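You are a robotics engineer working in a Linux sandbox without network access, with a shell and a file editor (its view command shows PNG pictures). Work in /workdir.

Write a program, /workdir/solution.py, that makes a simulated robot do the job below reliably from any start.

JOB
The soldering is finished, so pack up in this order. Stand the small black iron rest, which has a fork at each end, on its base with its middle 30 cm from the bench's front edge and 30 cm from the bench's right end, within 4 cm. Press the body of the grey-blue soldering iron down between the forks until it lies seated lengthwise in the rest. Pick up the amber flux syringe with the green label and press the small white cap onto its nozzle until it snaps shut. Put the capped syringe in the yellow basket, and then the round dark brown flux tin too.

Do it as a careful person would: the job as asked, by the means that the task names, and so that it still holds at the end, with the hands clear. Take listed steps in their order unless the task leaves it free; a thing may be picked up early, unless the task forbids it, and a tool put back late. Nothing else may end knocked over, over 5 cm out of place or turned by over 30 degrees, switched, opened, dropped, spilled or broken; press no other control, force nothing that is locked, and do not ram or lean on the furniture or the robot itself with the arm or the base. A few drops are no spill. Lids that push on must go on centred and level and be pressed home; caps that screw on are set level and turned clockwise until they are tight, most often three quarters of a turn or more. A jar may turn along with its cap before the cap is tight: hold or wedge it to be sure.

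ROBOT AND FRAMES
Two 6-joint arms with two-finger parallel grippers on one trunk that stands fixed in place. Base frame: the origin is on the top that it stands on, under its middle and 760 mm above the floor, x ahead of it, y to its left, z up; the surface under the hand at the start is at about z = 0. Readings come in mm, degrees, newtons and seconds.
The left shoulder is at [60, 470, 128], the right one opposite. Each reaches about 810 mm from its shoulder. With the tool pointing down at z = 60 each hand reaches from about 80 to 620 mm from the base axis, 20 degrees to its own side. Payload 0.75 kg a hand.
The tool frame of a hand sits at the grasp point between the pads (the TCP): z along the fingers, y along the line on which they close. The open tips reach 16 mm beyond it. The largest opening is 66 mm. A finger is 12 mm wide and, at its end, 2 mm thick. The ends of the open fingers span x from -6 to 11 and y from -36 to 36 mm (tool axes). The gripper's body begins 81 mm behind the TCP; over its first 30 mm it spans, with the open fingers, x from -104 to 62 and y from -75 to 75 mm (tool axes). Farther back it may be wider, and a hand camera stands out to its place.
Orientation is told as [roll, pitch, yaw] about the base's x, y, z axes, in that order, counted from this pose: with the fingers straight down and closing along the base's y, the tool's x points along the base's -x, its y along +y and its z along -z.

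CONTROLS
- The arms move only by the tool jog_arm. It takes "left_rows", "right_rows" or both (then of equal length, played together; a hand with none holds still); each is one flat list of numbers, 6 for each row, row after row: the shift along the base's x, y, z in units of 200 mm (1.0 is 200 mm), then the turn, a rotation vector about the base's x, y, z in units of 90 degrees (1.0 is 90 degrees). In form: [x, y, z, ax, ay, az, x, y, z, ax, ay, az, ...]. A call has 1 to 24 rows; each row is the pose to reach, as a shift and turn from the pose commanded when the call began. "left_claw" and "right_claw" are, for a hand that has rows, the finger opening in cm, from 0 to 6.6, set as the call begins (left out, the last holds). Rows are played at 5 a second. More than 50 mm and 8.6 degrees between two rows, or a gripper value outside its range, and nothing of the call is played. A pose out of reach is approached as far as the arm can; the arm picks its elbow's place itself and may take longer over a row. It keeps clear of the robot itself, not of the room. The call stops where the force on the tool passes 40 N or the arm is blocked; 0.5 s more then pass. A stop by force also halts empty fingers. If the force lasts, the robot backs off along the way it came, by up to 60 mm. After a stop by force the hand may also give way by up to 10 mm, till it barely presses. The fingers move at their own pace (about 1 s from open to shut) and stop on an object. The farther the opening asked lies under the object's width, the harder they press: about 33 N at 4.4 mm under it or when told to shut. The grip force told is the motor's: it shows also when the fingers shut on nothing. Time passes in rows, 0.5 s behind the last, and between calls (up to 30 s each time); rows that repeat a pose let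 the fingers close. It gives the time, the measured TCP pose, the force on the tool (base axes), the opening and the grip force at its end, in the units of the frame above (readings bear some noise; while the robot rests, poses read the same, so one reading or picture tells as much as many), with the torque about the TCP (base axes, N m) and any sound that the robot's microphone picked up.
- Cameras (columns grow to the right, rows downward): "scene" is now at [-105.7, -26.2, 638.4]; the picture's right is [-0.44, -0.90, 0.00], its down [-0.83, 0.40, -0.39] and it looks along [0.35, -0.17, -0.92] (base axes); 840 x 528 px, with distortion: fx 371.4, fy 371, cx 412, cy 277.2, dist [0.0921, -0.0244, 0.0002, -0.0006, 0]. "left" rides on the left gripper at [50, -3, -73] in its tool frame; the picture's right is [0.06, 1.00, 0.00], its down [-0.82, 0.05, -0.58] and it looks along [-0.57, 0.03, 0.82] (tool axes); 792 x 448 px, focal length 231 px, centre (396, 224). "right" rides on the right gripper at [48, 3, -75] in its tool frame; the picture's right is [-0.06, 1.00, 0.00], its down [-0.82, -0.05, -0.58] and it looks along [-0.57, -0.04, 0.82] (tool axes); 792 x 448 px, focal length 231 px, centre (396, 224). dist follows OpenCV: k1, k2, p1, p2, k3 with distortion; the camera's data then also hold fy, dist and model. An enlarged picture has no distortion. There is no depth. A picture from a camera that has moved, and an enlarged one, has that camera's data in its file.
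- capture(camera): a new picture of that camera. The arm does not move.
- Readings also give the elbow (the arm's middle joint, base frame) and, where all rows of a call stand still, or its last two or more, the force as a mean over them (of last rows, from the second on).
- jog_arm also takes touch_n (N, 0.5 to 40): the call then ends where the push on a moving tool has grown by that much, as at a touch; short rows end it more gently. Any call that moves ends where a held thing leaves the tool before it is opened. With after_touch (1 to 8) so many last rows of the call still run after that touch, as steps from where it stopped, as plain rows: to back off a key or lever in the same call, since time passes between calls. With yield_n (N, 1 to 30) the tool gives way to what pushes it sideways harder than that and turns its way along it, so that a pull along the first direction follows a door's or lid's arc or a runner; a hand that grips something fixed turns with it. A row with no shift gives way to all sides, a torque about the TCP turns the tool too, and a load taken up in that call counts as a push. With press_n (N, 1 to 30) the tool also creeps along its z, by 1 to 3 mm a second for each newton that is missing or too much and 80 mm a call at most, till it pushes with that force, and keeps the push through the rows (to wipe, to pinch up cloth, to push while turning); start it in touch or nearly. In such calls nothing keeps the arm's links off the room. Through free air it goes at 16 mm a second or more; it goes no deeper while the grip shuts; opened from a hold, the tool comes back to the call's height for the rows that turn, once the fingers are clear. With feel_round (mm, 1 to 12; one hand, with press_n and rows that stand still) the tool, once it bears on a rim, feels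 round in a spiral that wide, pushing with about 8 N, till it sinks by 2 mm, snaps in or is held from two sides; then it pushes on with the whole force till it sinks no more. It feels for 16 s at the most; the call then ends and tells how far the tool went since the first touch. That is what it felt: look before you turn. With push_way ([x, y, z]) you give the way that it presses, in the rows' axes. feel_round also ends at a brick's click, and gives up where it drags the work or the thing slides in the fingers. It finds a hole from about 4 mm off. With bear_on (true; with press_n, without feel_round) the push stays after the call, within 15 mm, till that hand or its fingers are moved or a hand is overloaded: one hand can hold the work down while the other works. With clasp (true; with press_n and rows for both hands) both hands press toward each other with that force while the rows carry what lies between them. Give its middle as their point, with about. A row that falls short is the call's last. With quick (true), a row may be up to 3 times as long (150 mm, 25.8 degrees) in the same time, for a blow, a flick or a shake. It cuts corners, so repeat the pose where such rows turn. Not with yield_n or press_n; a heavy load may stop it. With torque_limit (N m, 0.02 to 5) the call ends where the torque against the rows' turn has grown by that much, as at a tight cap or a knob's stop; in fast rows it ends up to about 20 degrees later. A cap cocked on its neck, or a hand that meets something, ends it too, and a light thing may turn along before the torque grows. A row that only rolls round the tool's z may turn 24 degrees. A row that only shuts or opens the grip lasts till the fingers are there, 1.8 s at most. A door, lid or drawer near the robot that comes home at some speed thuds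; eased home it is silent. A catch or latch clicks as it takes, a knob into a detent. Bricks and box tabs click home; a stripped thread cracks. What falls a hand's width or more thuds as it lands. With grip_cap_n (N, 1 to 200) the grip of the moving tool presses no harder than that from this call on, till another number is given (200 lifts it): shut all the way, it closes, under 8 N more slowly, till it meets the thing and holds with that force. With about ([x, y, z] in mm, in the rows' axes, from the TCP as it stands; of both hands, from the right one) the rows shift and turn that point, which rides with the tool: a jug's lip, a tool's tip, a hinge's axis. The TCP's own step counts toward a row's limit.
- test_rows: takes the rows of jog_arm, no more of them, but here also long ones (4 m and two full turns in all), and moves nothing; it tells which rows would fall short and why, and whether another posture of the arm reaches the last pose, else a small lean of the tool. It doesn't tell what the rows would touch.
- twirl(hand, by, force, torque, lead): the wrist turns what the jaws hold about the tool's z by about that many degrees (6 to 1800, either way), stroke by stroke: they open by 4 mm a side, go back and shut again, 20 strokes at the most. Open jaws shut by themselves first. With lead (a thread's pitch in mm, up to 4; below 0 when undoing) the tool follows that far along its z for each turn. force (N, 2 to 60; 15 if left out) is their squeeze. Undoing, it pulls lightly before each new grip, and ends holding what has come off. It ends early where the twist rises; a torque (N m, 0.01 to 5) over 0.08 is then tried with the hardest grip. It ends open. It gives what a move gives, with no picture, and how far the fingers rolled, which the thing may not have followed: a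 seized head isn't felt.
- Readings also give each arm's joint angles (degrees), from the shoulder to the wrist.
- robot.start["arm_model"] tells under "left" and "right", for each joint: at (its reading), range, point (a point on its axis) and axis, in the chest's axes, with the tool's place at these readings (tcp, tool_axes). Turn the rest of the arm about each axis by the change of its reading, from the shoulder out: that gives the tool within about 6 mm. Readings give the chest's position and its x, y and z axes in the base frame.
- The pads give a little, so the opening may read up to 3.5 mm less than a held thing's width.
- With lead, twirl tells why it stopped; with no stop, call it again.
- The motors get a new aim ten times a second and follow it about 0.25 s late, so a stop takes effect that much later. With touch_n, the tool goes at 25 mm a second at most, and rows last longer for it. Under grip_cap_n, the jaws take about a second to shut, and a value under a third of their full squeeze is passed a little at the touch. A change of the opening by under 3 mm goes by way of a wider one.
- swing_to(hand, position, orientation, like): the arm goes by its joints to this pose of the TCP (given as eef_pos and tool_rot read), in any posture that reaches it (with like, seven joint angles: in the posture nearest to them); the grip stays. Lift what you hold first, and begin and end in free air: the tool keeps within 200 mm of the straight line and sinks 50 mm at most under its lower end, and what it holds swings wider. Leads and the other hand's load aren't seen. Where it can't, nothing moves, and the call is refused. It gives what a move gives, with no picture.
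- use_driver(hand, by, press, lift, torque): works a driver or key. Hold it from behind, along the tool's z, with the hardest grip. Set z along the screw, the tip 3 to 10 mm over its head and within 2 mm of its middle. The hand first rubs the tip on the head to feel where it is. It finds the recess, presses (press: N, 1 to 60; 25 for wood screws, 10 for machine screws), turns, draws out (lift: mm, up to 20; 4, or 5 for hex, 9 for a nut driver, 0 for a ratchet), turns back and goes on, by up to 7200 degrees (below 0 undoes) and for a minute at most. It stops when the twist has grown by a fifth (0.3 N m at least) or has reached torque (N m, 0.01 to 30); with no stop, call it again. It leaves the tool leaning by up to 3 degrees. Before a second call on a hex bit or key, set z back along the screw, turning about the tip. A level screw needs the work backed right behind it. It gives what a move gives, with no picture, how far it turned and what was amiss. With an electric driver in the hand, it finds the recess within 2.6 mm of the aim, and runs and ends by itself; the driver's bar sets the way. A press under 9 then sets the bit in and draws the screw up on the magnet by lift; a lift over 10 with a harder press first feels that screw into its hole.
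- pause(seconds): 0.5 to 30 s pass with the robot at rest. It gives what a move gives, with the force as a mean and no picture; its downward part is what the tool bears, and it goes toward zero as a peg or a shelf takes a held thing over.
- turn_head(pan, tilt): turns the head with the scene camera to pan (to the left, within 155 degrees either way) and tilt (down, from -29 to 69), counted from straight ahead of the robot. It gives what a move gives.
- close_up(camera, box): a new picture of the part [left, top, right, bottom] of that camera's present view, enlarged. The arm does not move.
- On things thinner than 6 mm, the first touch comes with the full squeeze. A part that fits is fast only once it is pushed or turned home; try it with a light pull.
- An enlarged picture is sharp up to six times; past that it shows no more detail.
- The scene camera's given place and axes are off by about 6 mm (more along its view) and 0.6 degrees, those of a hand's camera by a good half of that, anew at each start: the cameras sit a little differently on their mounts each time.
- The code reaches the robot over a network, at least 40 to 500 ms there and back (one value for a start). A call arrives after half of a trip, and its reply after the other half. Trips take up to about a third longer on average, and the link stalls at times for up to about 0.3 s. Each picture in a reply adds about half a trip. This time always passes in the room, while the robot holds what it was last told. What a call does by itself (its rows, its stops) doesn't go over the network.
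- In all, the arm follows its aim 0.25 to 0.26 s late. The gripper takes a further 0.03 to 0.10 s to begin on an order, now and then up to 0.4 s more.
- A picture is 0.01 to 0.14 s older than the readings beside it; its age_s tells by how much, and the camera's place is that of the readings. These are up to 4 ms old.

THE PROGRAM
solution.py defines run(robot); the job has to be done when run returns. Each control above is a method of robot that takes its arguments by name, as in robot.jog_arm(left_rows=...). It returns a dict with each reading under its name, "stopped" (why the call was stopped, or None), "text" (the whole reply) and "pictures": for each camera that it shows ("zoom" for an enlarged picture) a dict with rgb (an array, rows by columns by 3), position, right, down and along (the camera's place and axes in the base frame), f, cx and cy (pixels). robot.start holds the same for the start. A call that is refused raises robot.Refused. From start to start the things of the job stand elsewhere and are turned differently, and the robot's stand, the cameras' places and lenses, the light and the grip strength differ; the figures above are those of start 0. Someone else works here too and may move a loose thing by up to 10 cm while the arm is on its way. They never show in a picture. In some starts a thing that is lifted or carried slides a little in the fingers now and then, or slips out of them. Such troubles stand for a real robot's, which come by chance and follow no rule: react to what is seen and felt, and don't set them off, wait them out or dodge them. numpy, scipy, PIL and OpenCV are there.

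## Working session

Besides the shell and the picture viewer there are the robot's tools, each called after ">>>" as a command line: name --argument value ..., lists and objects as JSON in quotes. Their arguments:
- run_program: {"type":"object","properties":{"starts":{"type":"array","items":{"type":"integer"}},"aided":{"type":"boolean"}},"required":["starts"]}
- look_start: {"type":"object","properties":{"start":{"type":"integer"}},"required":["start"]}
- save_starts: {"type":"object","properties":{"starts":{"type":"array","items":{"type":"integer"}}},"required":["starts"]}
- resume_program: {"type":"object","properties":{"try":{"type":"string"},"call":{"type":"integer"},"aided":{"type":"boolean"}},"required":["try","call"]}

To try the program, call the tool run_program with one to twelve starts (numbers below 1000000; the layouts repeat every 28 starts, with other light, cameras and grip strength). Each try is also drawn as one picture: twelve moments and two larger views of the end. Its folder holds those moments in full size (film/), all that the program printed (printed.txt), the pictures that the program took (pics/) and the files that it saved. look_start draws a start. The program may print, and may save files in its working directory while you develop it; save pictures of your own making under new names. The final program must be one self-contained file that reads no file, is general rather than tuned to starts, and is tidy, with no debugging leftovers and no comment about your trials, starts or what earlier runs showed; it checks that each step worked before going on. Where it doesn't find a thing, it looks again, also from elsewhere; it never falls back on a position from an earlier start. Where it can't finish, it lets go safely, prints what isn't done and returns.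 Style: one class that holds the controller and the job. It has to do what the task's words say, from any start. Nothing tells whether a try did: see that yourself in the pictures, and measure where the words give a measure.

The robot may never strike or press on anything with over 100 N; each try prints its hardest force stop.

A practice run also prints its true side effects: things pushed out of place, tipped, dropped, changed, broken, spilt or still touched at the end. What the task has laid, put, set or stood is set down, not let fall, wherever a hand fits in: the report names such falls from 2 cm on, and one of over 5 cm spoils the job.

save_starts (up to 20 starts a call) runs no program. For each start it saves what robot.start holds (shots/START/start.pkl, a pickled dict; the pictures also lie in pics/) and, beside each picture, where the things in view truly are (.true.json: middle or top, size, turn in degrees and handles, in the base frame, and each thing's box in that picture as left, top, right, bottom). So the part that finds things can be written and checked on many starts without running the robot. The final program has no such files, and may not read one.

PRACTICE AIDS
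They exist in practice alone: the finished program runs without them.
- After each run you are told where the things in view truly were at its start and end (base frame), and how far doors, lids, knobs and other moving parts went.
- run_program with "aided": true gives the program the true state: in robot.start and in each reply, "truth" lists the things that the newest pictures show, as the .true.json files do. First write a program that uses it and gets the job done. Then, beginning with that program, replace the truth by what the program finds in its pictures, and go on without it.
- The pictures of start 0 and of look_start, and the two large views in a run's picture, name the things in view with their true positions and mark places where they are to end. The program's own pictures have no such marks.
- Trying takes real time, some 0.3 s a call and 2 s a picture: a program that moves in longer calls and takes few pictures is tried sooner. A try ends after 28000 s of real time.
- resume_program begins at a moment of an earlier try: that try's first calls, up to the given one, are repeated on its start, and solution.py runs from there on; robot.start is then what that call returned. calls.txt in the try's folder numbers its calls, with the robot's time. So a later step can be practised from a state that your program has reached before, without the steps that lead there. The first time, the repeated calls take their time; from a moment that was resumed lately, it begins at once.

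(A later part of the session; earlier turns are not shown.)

```bash
cd /workdir && cat src/p0.py src/p1.py
```

```text
"""Pack up the soldering bench: rest, iron, capped syringe and flux tin.

The head camera is calibrated on the wood grain of the bench, which also gives a map of that grain.
Each hand camera is calibrated on its own fingers and finds its place on the map, which corrects the
motor readings. Things are found by colour and measured by fitting their outlines. Units are mm and
degrees; a pose is a 4 x 4 matrix in the base frame; a hand's pose is that of the point between its
fingertips.
"""
from functools import lru_cache
from itertools import islice, product

import cv2
import numpy as np
from numpy.linalg import inv, norm
from scipy.optimize import least_squares
from scipy.spatial import ConvexHull
from scipy.spatial.transform import Rotation

SIDE = {'right': 1, 'left': -1}
SHOULDER = {hand: np.array([60.0, -470.0 * side, 128.2]) for hand, side in SIDE.items()}
UPPER_ARM = np.array([60.0, 0.0, 300.0])
FOREARM = 300.0
WRIST_TO_TCP = 200.0
TCP_TO_TIPS = np.array([3.3, 0.0, 17.0])
JOINT_LOW = np.array([-170, -100, 22, -170, 15, -170])
JOINT_HIGH = np.array([170, 67, 174, 170, 122, 170])
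JOINT_MARGIN = np.array([12, 12, 36, 12, 12, 12])
STIFFNESS = np.array([1.0, 3.8, 5.5, 1.4, 1.2, 0.2])  # N m for each degree that a command leads its joint

MAP_CORNER = np.array([-260, -720])
MAP_SIZE = (780, 1140)
SURVEY_VIEWS = ((80, 69), (35, 42), (-40, 42), (-80, 69), (0, 69))
SEARCH_VIEWS = ((0, 69), (-70, 69), (70, 69))

RIM_HEIGHT = 94
PILE_HEIGHT = RIM_HEIGHT + 20  # allowed for broad things that lie across the basket's rim; slim ones get half
ROUND = ('cap', 'tin')

# Tones relative to the bench's wood: the usual value and the tolerance.
COLOURS = {
    'wood': ((-0.1, 0.06, 0.0), (0.6, 0.18, 0.035)),
    'black': ((-0.15, -0.25, 0.03), (0.45, 0.13, 0.035)),
    'blue': ((-0.1, -0.55, 0.02), (1.3, 0.17, 0.05)),
    'amber': ((0.25, 0.48, 0.18), (0.6, 0.27, 0.09)),
    'green': ((0.0, -0.35, 0.18), (0.8, 0.2, 0.09)),
    'white': ((0.95, -0.26, 0.03), (0.45, 0.15, 0.05)),
    'brown': ((-0.15, -0.04, 0.052), (0.7, 0.14, 0.03)),
    'yellow': ((0.2, 1.6, 0.9), (1.2, 1.6, 0.75)),
}
# How a thing looks from above: the heights of its origin and of its top, the radius of its corners, the
# least score of a match, and its patches of colour, each as (colour, least x, greatest x, half width).
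LOOKS = {
    'basket': (0, RIM_HEIGHT, 38, 0.25, [('yellow', -119, 119, 66)]),
    'syringe': (9, 10, 0, 0.4, [('amber', -36, -15, 9), ('green', -15, 21, 9), ('amber', 21, 36, 9), ('white', 36, 43, 6)]),
    'rest': (0, 8, 5, 0.5, [('black', -56, 56, 23)]),
    'iron': (8.5, 11, 4, 0.5, [('blue', -58, 58, 11)]),
    'tin': (5, 7, 27, 0.33, [('brown', -27, 27, 27)]),
    'cap': (6, 7, 7, 0.5, [('white', -7, 7, 7)]),
}
WIDTH = {'rest': 44, 'iron': 20, 'syringe': 18, 'cap': 13, 'tin': 53}
TIN_THICKNESS = 10
GRIP_POINT = {'rest': (-2, 0, 0.8), 'iron': (9, 0, -5.5), 'syringe': (-20, 0, -5.5), 'cap': (0, 0, -2.5), 'tin': (0, 0, -3)}

REST_GOAL = (300, 300, 0)  # from the bench's front right corner
IRON_SEAT = (-19, 0, 26.5)  # in the rest's frame
CAP_SEAT = (49, 0, 0)  # in the syringe's frame

PLAY = 20
HOVER = 45
SAFE_GAP = 15
MISHAPS = 8


class PackUp:
    """The controller and the job."""

    def __init__(self, robot):
        self.robot = robot
        self.state = dict(robot.start)
        self.random = np.random.default_rng(0)
        self.shapes = self.make_shapes()
        self.mount = {camera: np.eye(4) for camera in ('scene', *SIDE)}
        self.joint_error = {hand: np.zeros(6) for hand in SIDE}
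        self.lead = {hand: np.zeros(6) for hand in SIDE}
        self.loads = {hand: {} for hand in SIDE}
        self.places = {'robot': np.eye(4)}
        self.cells = np.dstack([*(np.indices(MAP_SIZE) + MAP_CORNER[:, None, None]), np.zeros(MAP_SIZE)])
        self.grain = self.wood = self.bare = self.corner = self.basket_points = None
        self.capped = False
        self.stowed = set()

    # ------------------------------------------------------------------ geometry

    @staticmethod
    def frame(shift=(0, 0, 0), turn=(0, 0, 0)):
        """The pose with this position and rotation vector."""
        pose = np.eye(4)
        pose[:3, :3] = cv2.Rodrigues(np.radians(np.asarray(turn, float)))[0]
        pose[:3, 3] = shift
        return pose

    @staticmethod
    def apply(pose, points):
        return np.asarray(points, float) @ pose[:3, :3].T + pose[:3, 3]

    @staticmethod
    def step_to(start, end):
        """The shift and the rotation vector, in base axes, that lead from one pose to another."""
        turn = Rotation.from_matrix(end[:3, :3] @ start[:3, :3].T).as_rotvec(degrees=True)
        return np.r_[end[:3, 3] - start[:3, 3], turn]

    @staticmethod
    def heading(pose):
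        return np.degrees(np.arctan2(pose[1, 0], pose[0, 0]))

    def stepped(self, pose, step):
        result = self.frame(turn=step[3:]) @ pose
        result[:3, 3] = pose[:3, 3] + step[:3]
        return result

    def raised(self, pose, height):
        return self.frame((0, 0, height)) @ pose

    def backed(self, pose):
        return pose @ self.frame((0, 0, -HOVER))

    def pointing_down(self, point, yaw, pitch=0):
        """A hand pose with its x axis (the camera's side) toward yaw, leaning to that side by pitch."""
        return self.frame(point, (0, 0, yaw)) @ self.frame(turn=(0, pitch, 0)) @ self.frame(turn=(180, 0, 0))

    # ------------------------------------------------------------------ shapes, as lists of convex parts

    @staticmethod
    def part(points):
        hull = ConvexHull(points)
        return {'points': hull.points, 'faces': hull.simplices, 'planes': np.unique(hull.equations.round(5), axis=0)}

    def moved(self, pose, parts):
        return [{'points': self.apply(pose, part['points']), 'faces': part['faces'], 'planes': part['planes'] @ inv(pose)}
                for part in parts]

    def box(self, xs, ys, zs):
        return self.part(list(product(xs, ys, zs)))

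    def slab(self, *levels):
        """A part through level rounded rectangles, each as (z, half length, half width, corner radius)."""
        arc = np.radians(np.linspace(0, 90, 7))
        return self.part([(sx * (length - radius + radius * np.cos(a)), sy * (width - radius + radius * np.sin(a)), z)
                          for z, length, width, radius in levels for sx, sy, a in product((1, -1), (1, -1), arc)])

    def disc(self, *levels):
        """A part that is round about z, through (z, radius) levels."""
        return self.slab(*[(z, radius, radius, radius) for z, radius in levels])

    def rod(self, *sections, widen=1.0):
        """A part that is round about x, through (x, radius) sections."""
        return self.part([(x, widen * radius * np.cos(a), radius * np.sin(a))
                          for x, radius in sections for a in np.radians(np.arange(0, 360, 15))])

    def make_shapes(self):
        forks = [self.box(xs, ys, zs) for xs in ((30, 38), (-50, -42))
                 for ys, zs in (((-12, 12), (4, 18)), ((12, 17), (4, 28)), ((-17, -12), (4, 28)))]
        mast = [self.disc((0, 50), (65, 50)), self.disc((65, 35), (100, 35)),
                *self.moved(self.frame((0, 0, 80), (0, -17.4, 0)), [self.disc((0, 18), (480, 18))])]
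        base = [self.disc((0, 102), (20, 102)), self.disc((20, 70), (85, 70)), self.disc((85, 42), (150, 42)),
                self.box((-198, -60), (-50, 50), (0, 70))]
        return {
            'robot': mast + [part for x, y, _ in SHOULDER.values() for part in self.moved(self.frame((x, y, 0)), base)],
            'forearm': [self.box((-22, 22), (-38, 38), (0, FOREARM + 20))],
            'wrist': [self.box((-25, 19), (-75, 75), (-130, -92)), self.box((19, 60), (-14, 14), (-128, -88)),
                      self.box((-108, -25), (-24, 24), (-175, -113)), self.box((-45, 35), (-40, 40), (-217, -120))],
            'rest': [self.slab((0, 56, 22, 5), (4, 56, 22, 5)), *forks],
            'iron': [self.slab((-8.5, 56, 8.2, 3), (-6.7, 57.7, 10, 4), (6.7, 57.7, 10, 4), (8.5, 56, 8.2, 3)),
                     self.rod((57.8, 7), (69, 4)), self.rod((69, 2.6), (105, 2.6), (117.3, 0.3))],
            'syringe': [self.rod((-43, 9), (-37, 9), widen=4 / 3), self.rod((-37, 9), (-15, 9)),
                        self.rod((-15, 9), (21, 9)), self.rod((21, 9), (36, 9)), self.rod((36, 8.6), (43, 5))],
            'cap': [self.disc((-6, 6.1), (5, 6.1), (6, 5.4))],
            'tin': [self.disc((-5, 26), (4, 26)), self.disc((4, 26.2), (5, 26.2))],
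            'hollow': [self.slab((4, 91, 31, 24), (86, 110, 56, 30), (PILE_HEIGHT, 111, 57, 30))],
            'basket': [self.slab((0, 93, 33, 24), (86, 112, 58, 30)),
                       self.slab((86, 119.5, 66, 38), (RIM_HEIGHT, 119.5, 66, 38))],
        }

    @lru_cache(maxsize=32)
    def fingers(self, opening):
        """Both fingers, through sections given as (z, least x, greatest x, inner y, outer y)."""
        tip, knee, root = (0, -4.7, 4.7, 0, 0.4), (-45, -19.6, 12.6, 3.7, 23), (-70, -28, 23, 6, 27.3)
        slide = (-90, -24, 18, 7, 27.3)
        return [self.part([(x, side * (opening / 2 + y), z) for z, *span in pair for x in span[:2] for y in span[2:]])
                for pair in ((tip, knee), (knee, root, slide)) for side in (1, -1)]

    def scenery(self, *skip):
        """The pose and the parts of everything known, but for the things and hands to skip."""
        items = [(pose, self.shapes[name]) for name, pose in self.places.items() if name not in skip]
        for hand in (hand for hand in SIDE if hand not in skip):
            items.append((self.pose(hand), self.fingers(self.opening(hand))))
            items += [(self.held(hand, name), self.shapes[name]) for name in self.loads[hand] if name not in skip]
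        return items

    def skin(self, parts):
        """Points spread over the parts' surfaces, about 4 mm apart."""
        for part in (part for part in parts if 'skin' not in part):
            corners = part['points'][part['faces']]
            areas = norm(np.cross(corners[:, 1] - corners[:, 0], corners[:, 2] - corners[:, 0]), axis=1) / 2
            faces = self.random.choice(corners, int(areas.sum() / 16), p=areas / areas.sum())
            weights = self.random.dirichlet((1, 1, 1), len(faces))
            part['skin'] = np.vstack([part['points'], np.einsum('ij,ijk->ik', weights, faces)])
        return np.vstack([part['skin'] for part in parts])

    @staticmethod
    def outside(part, points):
        """How far each point lies outside a part."""
        return (points @ part['planes'][:, :3].T + part['planes'][:, 3]).max(-1)

    def gap(self, pose, parts, points):
        """The least distance between the parts and the points, counted up to 30 mm."""
        points, least = self.apply(inv(pose), points), 30
        for part in parts:
            near = points
            for axis, (low, high) in enumerate(zip(part['points'].min(0) - least, part['points'].max(0) + least)):
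                near = near[(near[:, axis] > low) & (near[:, axis] < high)]
            least = self.outside(part, near).min(initial=least)
        return least

    # ------------------------------------------------------------------ kinematics

    def links(self, hand, joints):
        """Poses of the forearm (at the elbow) and of the hand."""
        side = SIDE[hand]
        upper = self.frame(SHOULDER[hand], (0, 0, side * joints[0])) @ self.frame(turn=(0, joints[1], 0))
        fore = upper @ self.frame(UPPER_ARM, (0, joints[2], 0)) @ self.frame(turn=(0, 0, side * joints[3]))
        wrist = fore @ self.frame((0, 0, FOREARM), (0, joints[4], 0)) @ self.frame(turn=(0, 0, side * joints[5]))
        return fore, wrist @ self.frame(TCP_TO_TIPS + (0, 0, WRIST_TO_TCP))

    def solve(self, hand, pose):
        """True joint angles for a hand pose, with the elbow up; the arm is stretched if it is too far."""
        side = SIDE[hand]
        x, y, z = self.apply(pose, -TCP_TO_TIPS - (0, 0, WRIST_TO_TCP)) - SHOULDER[hand]
        reach, upper = norm((x, y, z)), norm(UPPER_ARM)
        crank = np.arctan2(UPPER_ARM[0], UPPER_ARM[2])
        lift = np.arccos(min(1, (reach ** 2 + upper ** 2 - FOREARM ** 2) / (2 * reach * upper)))
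        bend = np.arccos(min(1, (reach ** 2 - upper ** 2 - FOREARM ** 2) / (2 * upper * FOREARM)))
        waist, shoulder, elbow = np.degrees([np.arctan2(y, x), np.arccos(z / reach) - lift - crank, bend + crank])
        rest = inv(self.frame(turn=(0, 0, waist)) @ self.frame(turn=(0, shoulder + elbow, 0))) @ pose
        roll, pitch, twist = np.degrees([np.arctan2(rest[1, 2], rest[0, 2]), np.arccos(np.clip(rest[2, 2], -1, 1)),
                                         np.arctan2(rest[2, 1], -rest[2, 0])])
        return np.array([side * waist, shoulder, elbow, side * roll, pitch, side * twist])

    def joint_room(self, hand, pose):
        """How much of its usual margin the tightest joint has left at a pose."""
        joints = self.solve(hand, pose) - self.joint_error[hand]
        return min(((joints - JOINT_LOW) / JOINT_MARGIN).min(), (JOINT_HIGH - joints).min() / JOINT_MARGIN.min())

    def reading(self, hand):
        """The hand's pose as its motors tell it."""
        pose = self.frame(self.state[f'{hand}_eef_pos'])
        pose[:3, :3] = Rotation.from_euler('xyz', self.state[f'{hand}_tool_rot'], degrees=True).as_matrix()
        return pose @ self.frame(turn=(0, 180, 0)) @ self.frame(TCP_TO_TIPS)

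    def joints(self, hand):
        return self.solve(hand, self.reading(hand))

    def correction(self, hand, error):
        """What turns the present readings into true poses, if the joints are off by error."""
        joints = np.delete(self.state[f'{hand}_joint angles'], 2)
        return self.links(hand, joints + error)[1] @ inv(self.links(hand, joints)[1])

    def pose(self, hand):
        return self.correction(hand, self.joint_error[hand]) @ self.reading(hand)

    def held(self, hand, name):
        return self.pose(hand) @ self.loads[hand][name]

    def opening(self, hand):
        return self.state[f'{hand}_width']

    def call(self, control, **arguments):
        reply = getattr(self.robot, control)(**arguments)
        self.state.update(reply)
        return reply
```

```bash
cd /workdir && cat src/p2.py src/p3.py
```

```text
    # ------------------------------------------------------------------ pictures

    def make_view(self, camera, picture):
        """A picture with its lens and with its camera's pose, as told and as corrected."""
        told = self.frame(picture['position'])
        told[:3, :3] = Rotation.from_matrix(np.column_stack([picture[k] for k in ('right', 'down', 'along')])).as_matrix()
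        return self.corrected({'camera': camera, 'rgb': np.asarray(picture['rgb'], np.float32), 'told': told,
                               'focal': np.array([picture['f'], picture.get('fy', picture['f'])]),
                               'centre': np.array([picture['cx'], picture['cy']]) - 0.5, 'dist': picture.get('dist')})

    def corrected(self, view):
        """Bring the pose of a camera's newest view up to date with the calibration."""
        camera = view['camera']
        view['pose'] = view['told'] @ self.mount[camera]
        if camera in SIDE:
            view['pose'] = self.correction(camera, self.joint_error[camera]) @ view['pose']
        return view

    def capture(self, camera):
        return self.make_view(camera, self.call('capture', camera=camera)['pictures'][camera])

    def close_up(self, view, point, radius):
        """An enlarged picture of the ball round a point, by the camera that has just taken the view."""
        middle = self.project(view, point)
        half = max(radius * view['focal'][0] / self.apply(inv(view['pose']), point)[2], view['rgb'].shape[0] / 12)
        size = view['rgb'].shape[1::-1]
        middle = np.clip(middle, 0, size)
        box = np.clip([middle - half, middle + half], 0, size).round().astype(int).ravel().tolist()
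        return self.make_view(view['camera'], self.call('close_up', camera=view['camera'], box=box)['pictures']['zoom'])

    def look_round(self, pan, tilt):
        if norm(np.subtract(self.state['head pan, tilt'], (pan, tilt))) > 1:
            self.call('turn_head', pan=pan, tilt=tilt)
        return self.capture('scene')

    def project(self, view, points):
        local = self.apply(inv(view['pose']), points)
        flat = local[..., :2] / np.maximum(local[..., 2:], 1)
        if view['dist'] is not None:
            k1, k2, p1, p2, k3 = view['dist']
            square = np.minimum((flat ** 2).sum(-1, keepdims=True), 3)
            flat = (flat * (1 + square * (k1 + square * (k2 + square * k3)) + 2 * (flat @ (p2, p1))[..., None])
                    + square * (p2, p1))
        return flat * view['focal'] + view['centre']

    @staticmethod
    def within(view, pixels):
        return ((pixels > 2) & (pixels < np.subtract(view['rgb'].shape[1::-1], 3))).all(-1)

    @staticmethod
    def sample(image, pixels):
        return cv2.remap(image, pixels.astype(np.float32), None, cv2.INTER_LINEAR, borderMode=cv2.BORDER_REPLICATE)

    @staticmethod
    def blur(image, sigma):
        return cv2.GaussianBlur(np.asarray(image, np.float32), (0, 0), sigma)

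    @staticmethod
    def tones(rgb):
        """Brightness, warmth and greenness, on a logarithmic scale."""
        red, green, blue = np.moveaxis(np.log(rgb + 10), -1, 0)
        return np.stack([(red + green + blue) / 3, red - blue, green - (red + blue) / 2], -1)

    def from_above(self, view, cells, screens=()):
        """The view's colours at a grid of points, and which of them it shows beside the screening things."""
        pixels = self.project(view, cells)
        free = np.ones(view['rgb'].shape[:2], np.uint8)
        for pose, parts in screens:
            for part in parts:
                points = self.apply(pose, part['points'])
                if self.apply(inv(view['pose']), points)[:, 2].min() > 1:
                    cv2.fillConvexPoly(free, cv2.convexHull(self.project(view, points).astype(np.int32)), 0)
        free = cv2.erode(free, np.ones((9, 9)))
        return self.sample(view['rgb'], pixels), self.within(view, pixels) & (self.sample(free, pixels) > 0)

    @staticmethod
    def window(point, radius):
        """The slices of the map that lie round a point."""
        middle = np.round(point[:2] - MAP_CORNER).astype(int)
        return tuple(slice(np.clip(m - radius, 0, size - 1), max(m + radius, 1)) for m, size in zip(middle, MAP_SIZE))

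    # ------------------------------------------------------------------ calibration on the wood grain

    def usual_tones(self, rgb, mask):
        return np.median(self.tones(self.blur(rgb, 1.2))[mask], axis=0) if mask.any() else 0

    def grain_of(self, view, cells, likely):
        """The wood's pattern at a grid of points on the bench, and where it is seen; 'likely' marks mostly wood."""
        rgb, shown = self.from_above(view, cells, self.scenery())
        tones = self.tones(self.blur(rgb, 1.2)) - self.usual_tones(rgb, likely & shown)
        usual, tolerance = COLOURS['wood']
        wood = shown & (abs(tones - usual) < tolerance).all(-1)
        wood = cv2.erode(cv2.medianBlur(wood.astype(np.uint8), 5), np.ones((5, 5)))

        def smooth(image, sigma):
            return self.blur(image * wood, sigma) / (self.blur(wood, sigma) + 1e-4)

        pattern = tones[..., 0] - smooth(tones[..., 0], 6)
        return (wood * pattern / np.sqrt(smooth(pattern ** 2, 8) + 2e-5)).astype(np.float32), wood > 0

    @staticmethod
    def match_grain(cells, pattern, reference, shared, reach, stride):
        """Patches of one pattern: their places, their places in the other, and how sure each axis is."""
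        half, found = 17, []
        cover = cv2.blur(shared.astype(np.float32), (2 * half + 1, 2 * half + 1))
        edge = half + reach
        for i, j in product(*(range(edge, size - edge, stride) for size in shared.shape)):
            if cover[i, j] < 0.7:
                continue
            scores = cv2.matchTemplate(reference[i - edge:i + edge + 1, j - edge:j + edge + 1],
                                       pattern[i - half:i + half + 1, j - half:j + half + 1], cv2.TM_CCORR_NORMED)
            _, best, _, (b, a) = cv2.minMaxLoc(scores)
            if best > 0.5 and 0 < a < 2 * reach and 0 < b < 2 * reach:
                before, after = scores[(a - 1, a), (b, b - 1)], scores[(a + 1, a), (b, b + 1)]
                sharpness = 2 * best - before - after + 1e-6
                shift = np.subtract((a, b), reach) + (after - before) / (2 * sharpness)
                found.append([cells[i, j], cells[i, j] + (*shift, 0), (*np.sqrt(sharpness * 10), 0)])
        return np.reshape(found, (-1, 3, 3)).transpose(1, 0, 2)

    @staticmethod
    def on_bench(pose, rays):
        """Where rays, given in the frame of a camera with this pose, meet the bench."""
        rays = rays @ pose[:3, :3].T
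        return pose[:3, 3] - rays * pose[2, 3] / rays[:, 2:]

    def calibrate_head(self):
        """Find the head camera's mount that makes its views of the bench agree, and map the grain."""
        views = [self.look_round(*head) for head in SURVEY_VIEWS]
        beside_mast = (abs(self.cells[..., 0] - 30) < 70) & (abs(abs(self.cells[..., 1]) - 200) < 120)
        mount = np.zeros(6)

        def disagreement(guess):
            poses = [view['told'] @ self.frame(guess[:3], guess[3:]) for view in views]
            gaps = [((self.on_bench(pose, rays) - self.on_bench(poses[-1], others)) * weights).ravel()
                    for pose, (rays, others, weights) in zip(poses, pairs)]
            return np.concatenate([*gaps, guess / (25, 25, 40, 3, 3, 3)])

        for reach, scales in ((36, (8, 2, 0.5)), (5, (0.2,)), (0, ())):
            for view in views:
                view['pose'] = view['told'] @ self.frame(mount[:3], mount[3:])
            patterns, woods = zip(*(self.grain_of(view, self.cells, beside_mast) for view in views))
            pairs = []
            for view, pattern, wood in zip(views[:-1] if reach else (), patterns, woods):
                here, there, weights = self.match_grain(self.cells, pattern, patterns[-1], wood & woods[-1], reach, 18)
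                pairs.append((self.apply(inv(view['pose']), here), self.apply(inv(views[-1]['pose']), there), weights))
            for scale in scales:
                mount = least_squares(disagreement, mount, loss='cauchy', f_scale=scale).x
        self.mount['scene'] = self.frame(mount[:3], mount[3:])
        self.wood = np.any(woods, axis=0)
        self.grain = (np.sum(patterns, axis=0) / np.maximum(np.sum(woods, axis=0), 1)).astype(np.float32)

    def register(self, view, doubt):
        """Correct a hand's joint errors, known to 'doubt' degrees, by the grain in its view; say if that worked."""
        hand = view['camera']
        known, mounted = self.joint_error[hand], view['told'] @ self.mount[hand]
        window = self.window(view['pose'][:3, 3], 330)
        cells, agree = self.cells[window], []

        def misfit(error):
            gaps = (self.on_bench(self.correction(hand, error) @ mounted, rays) - there) * weights
            return np.r_[gaps.ravel(), 0.15 * (error - known) / doubt]

        for reach, scales in ((int(12 + 8 * doubt), (6, 2, 0.5)), (8, (0.5, 0.2)), (4, (0.2,))):
            pattern, wood = self.grain_of(self.corrected(view), cells, self.wood[window])
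            here, there, weights = self.match_grain(cells, pattern, self.grain[window], wood & self.wood[window], reach, 13)
            rays = self.apply(inv(view['pose']), here)
            for scale in scales:
                self.joint_error[hand] = least_squares(misfit, self.joint_error[hand], loss='cauchy', f_scale=scale).x
            agree = norm(misfit(self.joint_error[hand])[:-6].reshape(-1, 3), axis=1) < 0.5
        worked = sum(agree) >= max(25, 0.6 * len(agree))
        if not worked:
            self.joint_error[hand] = known
        self.corrected(view)
        return worked

    def look(self, hand):
        view = self.capture(hand)
        self.register(view, 0.7)
        return view

    def calibrate_hand(self, view):
        """Find a hand camera's mount from the fingers in its view, then the joint errors; say if that worked."""
        hand = view['camera']
        told = self.reading(hand)
        fingers = self.fingers(self.opening(hand))
        seen, quality = told, 0
        for spread in ((5, 5, 7, 0, 0, 0), (2, 2, 2, 0.2, 0.2, 0.2)):
            seen, quality = self.fit(fingers[:2], seen, [{**view, 'pose': view['told']}], spread, [(seen, fingers[2:])])
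        if quality < 0.6:
            return False
        self.mount[hand] = inv(view['told']) @ told @ inv(seen) @ view['told']
        return self.register(view, 3)

    # ------------------------------------------------------------------ fitting outlines

    def hidden(self, eye, points, pose, part, margin):
        """Which points have a convex part, grown by margin, between them and the eye."""
        planes, local = part['planes'], inv(pose)
        start = self.apply(local, eye) @ planes[:, :3].T + planes[:, 3] - margin
        end = self.apply(local, points) @ planes[:, :3].T + planes[:, 3] - margin
        crossing = start / np.where(start == end, 1e-9, start - end)
        enters = np.where(end <= start, crossing, 0).max(1).clip(0)
        return enters < np.where(end > start, crossing, 1).min(1).clip(None, 1)

    def outline(self, parts, pose, view, screens):
        """Points on the visible outlines of the parts, and the outlines' normals in the picture."""
        points, normals = [], []
        spacing = norm(np.ptp(np.vstack([part['points'] for part in parts]), axis=0)) ** 0.5 / 7
        for part in parts:
            corners = self.apply(pose, part['points'])
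            ring = corners[cv2.convexHull(self.project(view, corners).astype(np.float32), returnPoints=False).ravel()]
            ring = np.vstack([ring, ring[0]])
            run = np.r_[0, np.cumsum(norm(np.diff(ring, axis=0), axis=1))]
            marks = np.arange(spacing / 2, run[-1], spacing)
            points.append(np.column_stack([np.interp(marks, run, column) for column in ring.T]))
            along = np.diff(self.project(view, ring), axis=0)[np.searchsorted(run, marks) - 1]
            normals.append(along[:, ::-1] * (1, -1) / (norm(along, axis=1, keepdims=True) + 1e-9))
        points, normals = np.vstack(points), np.vstack(normals)
        visible = self.within(view, self.project(view, points))
        for place, screen, margin in [(pose, parts, -0.2), *((*screen, 0.7) for screen in screens)]:
            for part in screen:
                visible &= ~self.hidden(view['pose'][:3, 3], points, place, part, margin)
        return points[visible], normals[visible]

    def edge_profiles(self, points, normals, pose, view, reach, tolerance):
        """For each outline point: how edge-like the view is along its normal, and how a change of pose moves it."""
        scale = view['focal'][0] / np.median(self.apply(inv(view['pose']), points)[:, 2])
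        step = max(0.5, 0.12 * scale)
        count = int(min(reach * scale / step, 300)) + 6
        pixels = self.project(view, points)
        lines = pixels[:, None] + normals[:, None] * step * np.arange(-count, count + 1)[:, None]
        sideways = normals[:, None, ::-1] * (2 * step, -2 * step)
        image = self.blur(view['rgb'], 1.2 * step)
        tones = self.tones(np.mean([self.sample(image, lines + k * sideways) for k in (-1, 0, 1)], axis=0))
        change = np.pad(norm((tones[:, 4:] - tones[:, :-4]) * (1, 1.25, 2.5), axis=2), ((0, 0), (2, 2)))
        peaks = (change >= cv2.dilate(change, np.ones((1, 5)))) * change ** 3 / (change ** 3 + 0.09 ** 3)
        width = max(tolerance * scale / step, 1.8)
        profiles = np.max([np.roll(peaks, k, axis=1) * np.exp(-0.5 * (k / width) ** 2)
                           for k in range(-int(2.5 * width), int(2.5 * width) + 1)], axis=0)
        profiles[:, (0, -1)] = 0
        local = self.apply(inv(pose), points)
        slopes = [((self.project(view, self.apply(pose @ self.frame(d[:3], d[3:]), local)) - pixels) * normals).sum(1)
                  for d in np.eye(6) * 0.1]
        return profiles.astype(np.float32), np.array(slopes) / (0.1 * step)

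    def fit(self, parts, pose, views, spread, screens):
        """The pose near a guess at which the parts' outlines lie on edges, and the share of them that does.

        The spread tells how far the guess may be off, as shifts and turns along the guess's own axes.
        """
        guess, spread, total, quality = pose, np.array(spread, float), np.zeros(6), 0.0
        for share, tolerance in ((1, 1.0), (0.4, 0.6), (0.15, 0.4)):
            reach = 3 + 3 * share * spread.max()
            outlines = [self.outline(parts, pose, view, screens) for view in views]
            evidence = [self.edge_profiles(points, normals, pose, view, reach, tolerance)
                        for view, (points, normals) in zip(views, outlines) if len(points)]
            count = sum(len(profiles) for profiles, _ in evidence)
            if count < 12:
                return guess, 0.0
            mean, scatter = np.zeros(6), np.diag(spread * share)
            for _ in range(7):
                tries = mean + self.random.normal(size=(1200, len(scatter))) @ scatter
                scores = sum(self.sample(profiles, np.dstack(np.broadcast_arrays(
                    tries @ slopes + profiles.shape[1] // 2, np.arange(len(profiles))))).sum(1)
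                    for profiles, slopes in evidence) / count
                best = np.argsort(0.004 * (((total + tries) / (spread + 1e-9)) ** 2).sum(1) - scores)[:40]
                mean, quality = tries[best[:5]].mean(0), scores[best[0]]
                scatter = (tries[best] - mean) / np.sqrt(len(best))
            total += mean
            pose = guess @ self.frame(total[:3], total[3:])
        return pose, float(quality)

    # ------------------------------------------------------------------ finding things

    def likeness(self, view, height, colour):
        """How much every second cell of the map, raised to a height, has a colour: from 0 to 1."""
        cells, hands = self.cells[::2, ::2], self.scenery(*self.places)
        rgb, shown = self.from_above(view, cells, hands)
        wood = self.usual_tones(rgb, self.wood[::2, ::2] & shown)
        rgb, shown = self.from_above(view, cells + (0, 0, height), hands)
        usual, tolerance = COLOURS[colour]
        off = (self.tones(self.blur(rgb, 1.2)) - wood - usual) / tolerance
        return (shown / (1 + np.square(np.square(off)).sum(-1))).astype(np.float32)

    def candidates(self, name, view):
        """Up to five poses on the bench at which the view has the colours of a thing, each with a score."""
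        middle, top, radius, least, patches = LOOKS[name]
        cells = self.cells[::2, ::2]
        reach = int(max(np.hypot(high, half) for _, _, high, half in patches) / 2) + 8
        offsets = 2.0 * np.moveaxis(np.mgrid[-reach:reach + 1, -reach:reach + 1, :1], 0, -1)[:, :, 0]
        yaws = np.arange(0, 360, 360 if name in ROUND else 7.5)
        scores = np.zeros((len(yaws), *cells.shape[:2]), np.float32)
        for colour, low, high, half in patches:
            likeness = self.likeness(view, top, colour)
            for score, yaw in zip(scores, yaws):
                x, y, _ = np.moveaxis(self.apply(self.frame(turn=(0, 0, -yaw)), offsets), -1, 0)
                beyond = norm((np.array([low - x, x - high, abs(y) - half]) + radius).clip(0), axis=0) - radius
                patch, border = abs(beyond + 7) <= 7, abs(beyond - 8) < 5
                score += cv2.filter2D(likeness, -1, patch / patch.sum() - border / border.sum()) / len(patches)
        scores *= (self.apply(inv(self.corner), cells)[..., :2] > 0).all(-1)
        if name == 'cap':
            scores *= self.blur(self.wood[::2, ::2], 12) > 0.25
        found = []
        for _ in range(5):
            turn, i, j = np.unravel_index(scores.argmax(), scores.shape)
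            if scores[turn, i, j] > least:
                found.append((self.frame(cells[i, j] + (0, 0, middle), (0, 0, yaws[turn])), scores[turn, i, j]))
            scores[:, norm(cells - cells[i, j], axis=-1) < 1.5 * reach] = 0
        return found

    def measure(self, name, pose, views, doubt):
        """Fit a thing that lies on the bench, its place known to 'doubt' mm."""
        spread = (doubt, doubt, 0, 0, 0, 0 if name in ROUND else doubt)
        return self.fit(self.shapes[name], pose, views, spread, self.scenery(name))

    def enlarge(self, view, name, pose):
        size = max(norm(part['points'], axis=1).max() for part in self.shapes[name])
        return self.close_up(view, pose[:3, 3], size + 10)

    def find(self, name):
        """Search for a thing with the head camera, from several sides if need be; say if it is found."""
        self.places.pop(name, None)
        for head in SEARCH_VIEWS:
            view = self.look_round(*head)
            fits = [(*self.measure(name, pose @ self.frame(turn=(0, 0, flip)), [view], 4), score)
                    for pose, score in self.candidates(name, view) for flip in (0, 180)
                    if all(self.gap(place, parts, pose[None, :3, 3]) > 2 for place, parts in self.scenery())]
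            for pose, quality, _ in sorted(fits, key=lambda found: -found[1] - found[2])[:1]:
                detail = self.enlarge(view, name, pose)
                pose, quality = max((self.measure(name, pose @ self.frame(turn=(0, 0, flip)), [detail], 3) for flip in (0, 180)),
                                    key=lambda found: found[1])
                if quality > 0.45:
                    self.places[name] = pose
                    return True
        return False

    def confirm(self, name):
        """Say if the head camera sees a thing where it is believed to be, and measure it anew."""
        detail = self.enlarge(self.look_round(*SEARCH_VIEWS[0]), name, self.places[name])
        self.places[name], quality = self.measure(name, self.places[name], [detail], 3)
        return quality > 0.45

    def find_corner(self):
        """The pose of the bench's front right corner, with x leading away from the front edge."""
        wood = self.cells[cv2.morphologyEx(self.wood.astype(np.uint8), cv2.MORPH_OPEN, np.ones((15, 15))) > 0]
        marks, yaws = np.arange(-900, 900, 3), np.arange(-20, 20.1, 0.5)

        def profile(yaw):
            return np.histogram(wood @ self.frame(turn=(0, 0, yaw))[:3, 0], marks)[0] / 3

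        rises = np.array([counts[2:] - counts[:-2] for counts in map(profile, yaws)])
        turn, front = np.unravel_index(rises.argmax(), rises.shape)
        end = np.argmax(profile(yaws[turn] + 90) > 60)
        return self.frame(turn=(0, 0, yaws[turn])) @ self.frame((marks[front + 1], marks[end] - 2, 0))

    def map_basket(self, views):
        """Points, in the basket's frame, on its shell and on whatever all views show to lie across its rim."""
        level, cells = RIM_HEIGHT + 6, self.apply(inv(self.places['basket']), self.cells[::2, ::2])
        beyond = self.outside(self.shapes['basket'][-1], cells + (0, 0, RIM_HEIGHT))
        pile = beyond < 45
        for view in views:
            rgb, shown = self.from_above(view, self.cells[::2, ::2] + (0, 0, level), self.scenery(*self.places))
            yellowness = (rgb[..., :2].min(-1) - rgb[..., 2]) * shown
            bench = (self.likeness(view, level, 'wood') + self.likeness(view, level, 'white') > 0.4) & (beyond > 1)
            blocked = (yellowness < 0.5 * np.percentile(yellowness[beyond < 1], 90)) & ~bench & shown & (beyond < 45)
            labels = cv2.connectedComponents(blocked.astype(np.uint8))[1]
            large = blocked & (np.bincount(labels.ravel())[labels] > 60)
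            pile &= ~shown | (cv2.morphologyEx(large.astype(np.uint8), cv2.MORPH_CLOSE, np.ones((5, 5))) > 0)
        shell = self.skin(self.shapes['basket'])
        broad = cv2.morphologyEx(pile.astype(np.uint8), cv2.MORPH_OPEN, np.ones((15, 15))) > 0
        return np.vstack([shell[self.outside(self.shapes['hollow'][0], shell) > 0], cells[pile] + (0, 0, RIM_HEIGHT),
                          cells[pile] + (0, 0, (RIM_HEIGHT + PILE_HEIGHT) / 2), cells[broad] + (0, 0, PILE_HEIGHT)])

    def map_bare(self):
        """The cells of the bench that hold nothing, or just the things of the job."""
        view = self.look_round(*SEARCH_VIEWS[0])
        things = [(pose, self.shapes[name]) for name, pose in self.places.items() if name in WIDTH]
        covered = self.from_above(view, self.cells)[1] & ~self.from_above(view, self.cells, things)[1]
        bare = cv2.morphologyEx((self.wood | covered).astype(np.uint8), cv2.MORPH_CLOSE, np.ones((15, 15)))
        return bare * (self.apply(inv(self.corner), self.cells)[..., :2] > 20).all(-1)

    def spots(self, radius, near):
        """Points with that much bare bench round them, those near a pose first."""
        spots = self.cells[::25, ::25][cv2.distanceTransform(self.bare, cv2.DIST_L2, 3)[::25, ::25] > radius]
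        return spots[norm(spots - near[:3, 3], axis=1).argsort()]
```

```bash
cd /workdir && cat src/p4.py src/p5.py
```

```text
    # ------------------------------------------------------------------ planning

    def obstacles(self, *skip):
        """Points on everything, but for the things and hands to skip."""
        items = self.scenery('basket', *skip)
        for hand in (hand for hand in SIDE if hand not in skip):
            items += zip(self.links(hand, self.solve(hand, self.pose(hand))), (self.shapes['forearm'], self.shapes['wrist']))
        return np.vstack([self.apply(self.places['basket'], self.basket_points),
                          *(self.apply(pose, self.skin(parts)) for pose, parts in items)])

    def hand_shape(self, opening, loads):
        held = [part for name, pose in loads.items() for part in self.moved(pose, self.shapes[name])]
        return [*self.fingers(opening), *self.shapes['wrist'], *held]

    def lowest(self, pose, parts):
        return min(self.apply(pose, part['points'])[:, 2].min() for part in parts)

    def clearance(self, hand, pose, parts, obstacles):
        """The room that the forearm and the hand, made of these parts, have at a pose."""
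        forearm = self.links(hand, self.solve(hand, pose))[0]
        return min(self.lowest(pose, self.shapes['wrist']), self.gap(pose, parts, obstacles),
                   self.gap(forearm, self.shapes['forearm'], obstacles))

    def easiest(self, options, least=0.1):
        """The choice that leaves joints and hands the most room, early ones preferred; None if none has the least share.

        Each option is a choice and its stations; a station is what clearance() takes.
        """
        best = None
        for choice, stations in options:
            ease = 1
            for hand, pose, *_ in stations:
                if ease > least:
                    ease = min(ease, self.joint_room(hand, pose))
            for station in stations:
                if ease > least:
                    ease = min(ease, self.clearance(*station) / SAFE_GAP)
            if ease > least:
                best, least = choice, ease + 0.1
            if least >= 1:
                break
        return best

    @staticmethod
    def eased(count):
        """Shares of a way that takes 'count' steps at full pace, with a gentle start and end."""
        paces = np.convolve(np.ones(int(count) + 1), (1, 1, 1, 0.3))
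        return np.cumsum(paces) / paces.sum()

    def arc(self, hand, start, end):
        """Poses close together on the way from one set of joint angles to another."""
        poses = [self.links(hand, joints)[1] for joints in np.linspace(start, end, 11)]
        steps = np.array([self.step_to(*pair) for pair in zip(poses, poses[1:])])
        count = 10 * max(norm(steps[:, :3], axis=1).max() / 28, norm(steps[:, 3:], axis=1).max() / 6.5)
        return [self.links(hand, start + share * (end - start))[1] for share in self.eased(count)]

    def detours(self, hand, start, end):
        """Ways between two poses, as sets of joint angles: direct, then up and inward, then also through chance points."""
        low, high = JOINT_LOW + self.joint_error[hand], JOINT_HIGH + self.joint_error[hand]

        def way(lift, pull):
            corners = []
            for pose in (start, end):
                inward = (SHOULDER[hand] - pose[:3, 3])[:2]
                rise = max(0, min(start[2, 3], end[2, 3]) + lift - pose[2, 3])
                corners.append(self.solve(hand, self.frame((*inward * pull / norm(inward), rise)) @ pose).clip(low, high))
            return np.array([self.solve(hand, start), *corners, self.solve(hand, end)])

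        ways = [way(*pair) for pair in sorted(product(range(0, 226, 25), (0, 50, 100, 160)), key=sum)]
        yield from ways
        for joints in ways[:20] * 20:
            yield np.insert(joints, 2, self.random.normal(joints[1:3].mean(0), (12, 12, 15, 30, 25, 30)).clip(low, high), axis=0)

    def route(self, hand, end, parts):
        """The first clear way to a pose, as legs of poses; it may come close to things only near its ends."""
        start, obstacles = self.pose(hand), self.obstacles(hand)

        def room(pose):
            return min(self.clearance(hand, pose, parts, obstacles), self.lowest(pose, parts))

        def spare(pose):
            return room(pose) - min(1.3 * SAFE_GAP, *(gap - 2 + 0.15 * norm(pose[:3, 3] - point) for point, gap in ends))

        ends, best, best_spare = [(pose[:3, 3], room(pose)) for pose in (start, end)], None, -SAFE_GAP
        for way in self.detours(hand, start, end):
            legs = [self.arc(hand, *pair) for pair in zip(way, way[1:]) if not np.allclose(*pair, atol=0.05)]
            least = 0
            for pose in (pose for leg in legs for pose in leg):
                if least > best_spare:
                    least = min(least, spare(pose))
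            if least > best_spare:
                best, best_spare = legs, least + 3
            if best_spare >= 0:
                break
        self.require(best is not None, f'the {hand} hand has no clear way')
        return best

    # ------------------------------------------------------------------ moving

    def drive(self, hand, aims, **options):
        """Command sets of joint angles that lie close together, and wait for the arm."""
        last = self.joints(hand) + self.lead[hand]
        for first in range(0, len(aims), 21):
            start, *ends = (self.links(hand, joints)[1] @ self.frame(-TCP_TO_TIPS) for joints in (last, *aims[first:first + 21]))
            rows = np.array([self.step_to(start, end) for end in (*ends, ends[-1], ends[-1])]) / (200, 200, 200, 90, 90, 90)
            self.lead[hand] = np.zeros(6)
            stopped = self.call('jog_arm', **{f'{hand}_rows': rows.ravel().tolist()}, **options)['stopped']
            self.require(not stopped, f'the {hand} arm was stopped: {stopped}')
            last = aims[first:first + 21][-1]
        self.lead[hand] = last - self.joints(hand)

    @staticmethod
    def dead_band(joints):
        """The least and the greatest lead of each joint's command at which friction holds the joint still."""
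        shoulder, forearm = np.radians(np.cumsum(joints[1:3]))
        reach = (UPPER_ARM @ (np.cos(shoulder), 0, np.sin(shoulder)) + FOREARM * np.sin(forearm)) / 1000
        sag = np.array([0, 1.25 - 4.3 * reach, 0.1 - 1.4 * reach, 0, 0, 0])
        friction = np.array([0.1, 0.25 + 1.9 * reach, 0.42, 0.22, 0.26, 0.05])
        return sag - friction, sag + friction

    def follow(self, hand, poses):
        """Move through poses that lie close together, leading each joint by its sag and friction."""
        path = np.array([self.solve(hand, pose) for pose in (self.pose(hand), *poses)])
        path += self.joints(hand) - path[0]
        leads = [np.clip(self.lead[hand], *self.dead_band(path[0]))]
        for before, joints in zip(path, path[1:]):
            leads.append(np.clip(leads[-1] + 12 * (joints - before), *self.dead_band(joints)))
        self.lead[hand] = leads[0]
        self.drive(hand, path[1:] + leads[1:])
        self.lead[hand] = np.where(np.ptp(path, axis=0) > 0.5, leads[-1], self.lead[hand])

    def slide(self, hand, end, stride=10):
        """Move straight to a pose."""
        start = self.pose(hand)
        step = self.step_to(start, end)
        count = max(norm(step[:3]) / stride, norm(step[3:]) / 4)
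        self.follow(hand, [self.stepped(start, share * step) for share in self.eased(count)])

    def settle(self, hand, pose, tolerance=1.0):
        """Move straight to a pose, and make up for what the soft joints leave undone."""
        for _ in range(4):
            error = self.step_to(self.pose(hand), pose)
            if norm(error[:3]) < tolerance and norm(error[3:]) < 2 * tolerance:
                return
            self.slide(hand, pose)
            self.require(norm(self.step_to(self.pose(hand), pose)[:3]) < 13, f'the {hand} hand is held up')

    def lower(self, hand, pose):
        """Go down to a pose in short steps, until something bears the hand's load."""
        for height in np.arange(0, self.pose(hand)[2, 3] - pose[2, 3] - 2, 6)[::-1]:
            self.slide(hand, self.raised(pose, height), 4)
            if self.pose(hand)[2, 3] - pose[2, 3] > height + 3:
                return

    def press(self, hand, force):
        """Press straight down on what the hand or its load touches, with about this many newtons, and ease off."""
        joints = self.joints(hand)
        heights = np.array([self.links(hand, joints + turn)[1][2, 3] for turn in np.eye(7, 6) * 0.1])
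        levers = (heights[-1] - heights[:-1]) / np.radians(0.1) / 1000
        start = joints + self.lead[hand]
        self.drive(hand, np.linspace(start, start + force * levers / STIFFNESS, 6)[1:])
        joints = self.joints(hand)
        self.drive(hand, joints + np.linspace(self.lead[hand], np.mean(self.dead_band(joints), axis=0), 4)[1:])

    def feel_round(self, hand, force):
        """Press the load down while feeling for its seat; give the sound that this made."""
        self.lead[hand] = np.zeros(6)
        return self.call('jog_arm', **{f'{hand}_rows': [0] * 36}, press_n=force, feel_round=4).get('heard')

    def travel(self, hand, pose):
        for leg in self.route(hand, pose, self.hand_shape(self.opening(hand), self.loads[hand])):
            self.follow(hand, leg)

    def set_claw(self, hand, opening):
        self.drive(hand, [self.joints(hand) + self.lead[hand]], **{f'{hand}_claw': min(opening, 66) / 10})

    def park(self, hand):
        """Take a hand to its own side, out of the way of the other and of the head camera."""
        self.travel(hand, self.pointing_down(SHOULDER[hand] + (170, 110 * SIDE[hand], 50), 180 + 33 * SIDE[hand]))

    @staticmethod
    def require(condition, trouble):
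        if not condition:
            raise RuntimeError(trouble)

    # ------------------------------------------------------------------ picking up and setting down

    def grips(self, name):
        """Hand poses in a thing's own frame that take it off the bench, the upright ones first."""
        yaws = range(0, 360, 15 if name in ROUND else 180)
        return [self.pointing_down(GRIP_POINT[name], yaw, pitch) for pitch in (0, 15, -15) for yaw in yaws]

    def plan(self, hand, name, grips, ways, least=0.1):
        """The best grip and last pose among ways, each of which lists the poses at which a hand takes or leaves a thing."""
        skip = ('rest', 'iron') if name == 'iron' else (name,)
        obstacles, parts = self.obstacles(hand, *skip), self.hand_shape(min(WIDTH[name] + PLAY, 66), {})
        return self.easiest((((grip, way[-1]), [(hand, self.raised(pose @ grip, height), parts, obstacles)
                                                for pose in way for height in (0, HOVER)])
                             for grip in grips for way in ways), least)

    def remeasure(self, name, view):
        """Measure a thing from close by, and make sure that it is still there."""
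        spread = (3, 3, 4 if name == 'rest' else 1, 0.3, 0.3, 0 if name in ROUND else 2)
        pose, quality = self.fit(self.shapes[name], self.places[name], [view], spread, self.scenery(name))
        self.require(quality > 0.4, f'the {name} is not where it was')
        self.places[name] = pose

    def measure_load(self, name, view):
        """Measure how a thing lies in the hand that took the view."""
        hand = view['camera']
        spread = (2, 2, 1, 0, 0, 0) if name == 'cap' else (3, 2, 2, 2, 4, 2)
        pose, quality = self.fit(self.shapes[name], self.held(hand, name), [view], spread, self.scenery(name))
        self.require(quality > 0.3, f'the {name} is not in the {hand} hand as it was')
        self.loads[hand][name] = inv(self.pose(hand)) @ pose

    def grasp(self, hand, width):
        """Shut the fingers; unless they meet something of about this width, open them again and back off."""
        opening = self.opening(hand)
        self.set_claw(hand, 0)
        if not width - 6 < self.opening(hand) < width + 2:
            self.set_claw(hand, opening)
            self.slide(hand, self.backed(self.pose(hand)))
            self.require(False, f'the {hand} hand missed its grip')

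    def pick(self, hand, name, grip):
        self.set_claw(hand, WIDTH[name] + PLAY)
        self.travel(hand, self.raised(self.places[name] @ grip, HOVER))
        self.remeasure(name, self.look(hand))
        self.settle(hand, self.raised(self.places[name] @ grip, 22), 2.5)
        self.remeasure(name, self.look(hand))
        self.settle(hand, self.places[name] @ grip)
        self.grasp(hand, WIDTH[name])
        self.loads[hand][name] = inv(self.pose(hand)) @ self.places.pop(name)
        self.slide(hand, self.raised(self.pose(hand), 30))
        self.measure_load(name, self.look(hand))

    def aim(self, hand, name, goal, height=0):
        """The pose at which a hand holds its load that high over a goal."""
        return self.raised(goal, height) @ inv(self.loads[hand][name])

    def set_down(self, hand, name, goal):
        """Carry a load to a pose on the bench and let it touch there."""
        self.travel(hand, self.aim(hand, name, goal, 25))
        self.measure_load(name, self.look(hand))
        self.settle(hand, self.aim(hand, name, goal, 8), 2)
        self.slide(hand, self.aim(hand, name, goal, -1), 4)
        self.press(hand, 2)

    def let_go(self, hand, name):
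        """Open the hand, lift it off its load and see that the load stays."""
        self.places[name] = self.held(hand, name)
        self.loads[hand].clear()
        self.set_claw(hand, WIDTH[name] + PLAY)
        self.slide(hand, self.raised(self.pose(hand), HOVER))
        self.remeasure(name, self.look(hand))

    def take(self, name, grips, *goals):
        """Pick a thing up with the right hand; if that is hard to do, the left hand first brings it nearer."""
        if name in self.loads['right']:
            return
        self.require(name in self.places, f'the {name} cannot be found')
        if not self.plan('right', name, grips, [[self.places[name]]], 0.55) and not self.loads['left']:
            self.bring_nearer(name, grips)
        plan = self.plan('right', name, grips, [[self.places[name], *goals]])
        self.require(plan, f'there is no way to take the {name}')
        self.pick('right', name, plan[0])

    def bring_nearer(self, name, grips):
        """Move a thing with the left hand, if it can, to where the right one can easily take it."""
        place = self.places[name]
        others = self.obstacles(name, *SIDE)
        poses = (self.frame(spot + (0, 0, LOOKS[name][0]), (0, 0, self.heading(place))) for spot in self.spots(40, place))
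        goals = islice((pose for pose in poses if self.gap(pose, self.shapes[name], others) > SAFE_GAP
                        and self.plan('right', name, grips, [[pose]], 0.9)), 40)
        plan = self.plan('left', name, self.grips(name), [[place, goal] for goal in goals], 0.3)
        if plan:
            self.pick('left', name, plan[0])
            self.set_down('left', name, plan[1])
            self.let_go('left', name)
            self.park('left')

    def hand_over(self, name, grips, width):
        """Pass a thing from the right hand to the left, which takes it across that width with one of the grips."""
        giver = self.hand_shape(min(WIDTH[name] + PLAY, 66), {})
        taker, laden = self.hand_shape(width + PLAY, {}), giver + self.moved(self.loads['right'][name], self.shapes[name])
        obstacles = self.obstacles(*SIDE)
        pairs = []
        for grip in grips:
            other = self.loads['right'][name] @ grip
            if self.gap(other, taker, self.skin(giver)) > 0.6 * SAFE_GAP:
                between = np.eye(4)
                between[:3, :3] = Rotation.align_vectors([(0, 0, 1), other[:3, 2]], [(1, 0, 1), (-1, 0, 1)])[0].as_matrix()
                pairs.append((grip, inv(between), inv(between) @ other))

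        def options():
            for height, spot, yaw in product(range(60, 241, 45), self.spots(40, np.eye(4))[:120:3], range(0, 181, 30)):
                middle = self.pointing_down(spot + (0, 0, height), yaw)
                for grip, right, left in ((grip, middle @ right, middle @ left) for grip, right, left in pairs):
                    yield (grip, right), [('left', left, taker, obstacles), ('right', right, laden, obstacles),
                                          ('left', self.backed(left), taker, obstacles), ('right', self.backed(right), giver, obstacles)]

        plan = self.easiest(options())
        self.require(plan, f'there is no room to hand the {name} over')
        grip, pose = plan
        self.set_claw('left', width + PLAY)
        self.travel('right', pose)
        self.measure_load(name, self.look('right'))
        self.travel('left', self.backed(self.held('right', name) @ grip))
        self.look('left')
        self.settle('left', self.held('right', name) @ grip, 1.5)
        self.grasp('left', width)
        self.loads['left'][name] = inv(self.pose('left')) @ self.held('right', name)
        self.loads['right'].clear()
        self.set_claw('right', WIDTH[name] + PLAY)
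        self.slide('right', self.backed(self.pose('right')))
        self.park('right')
```

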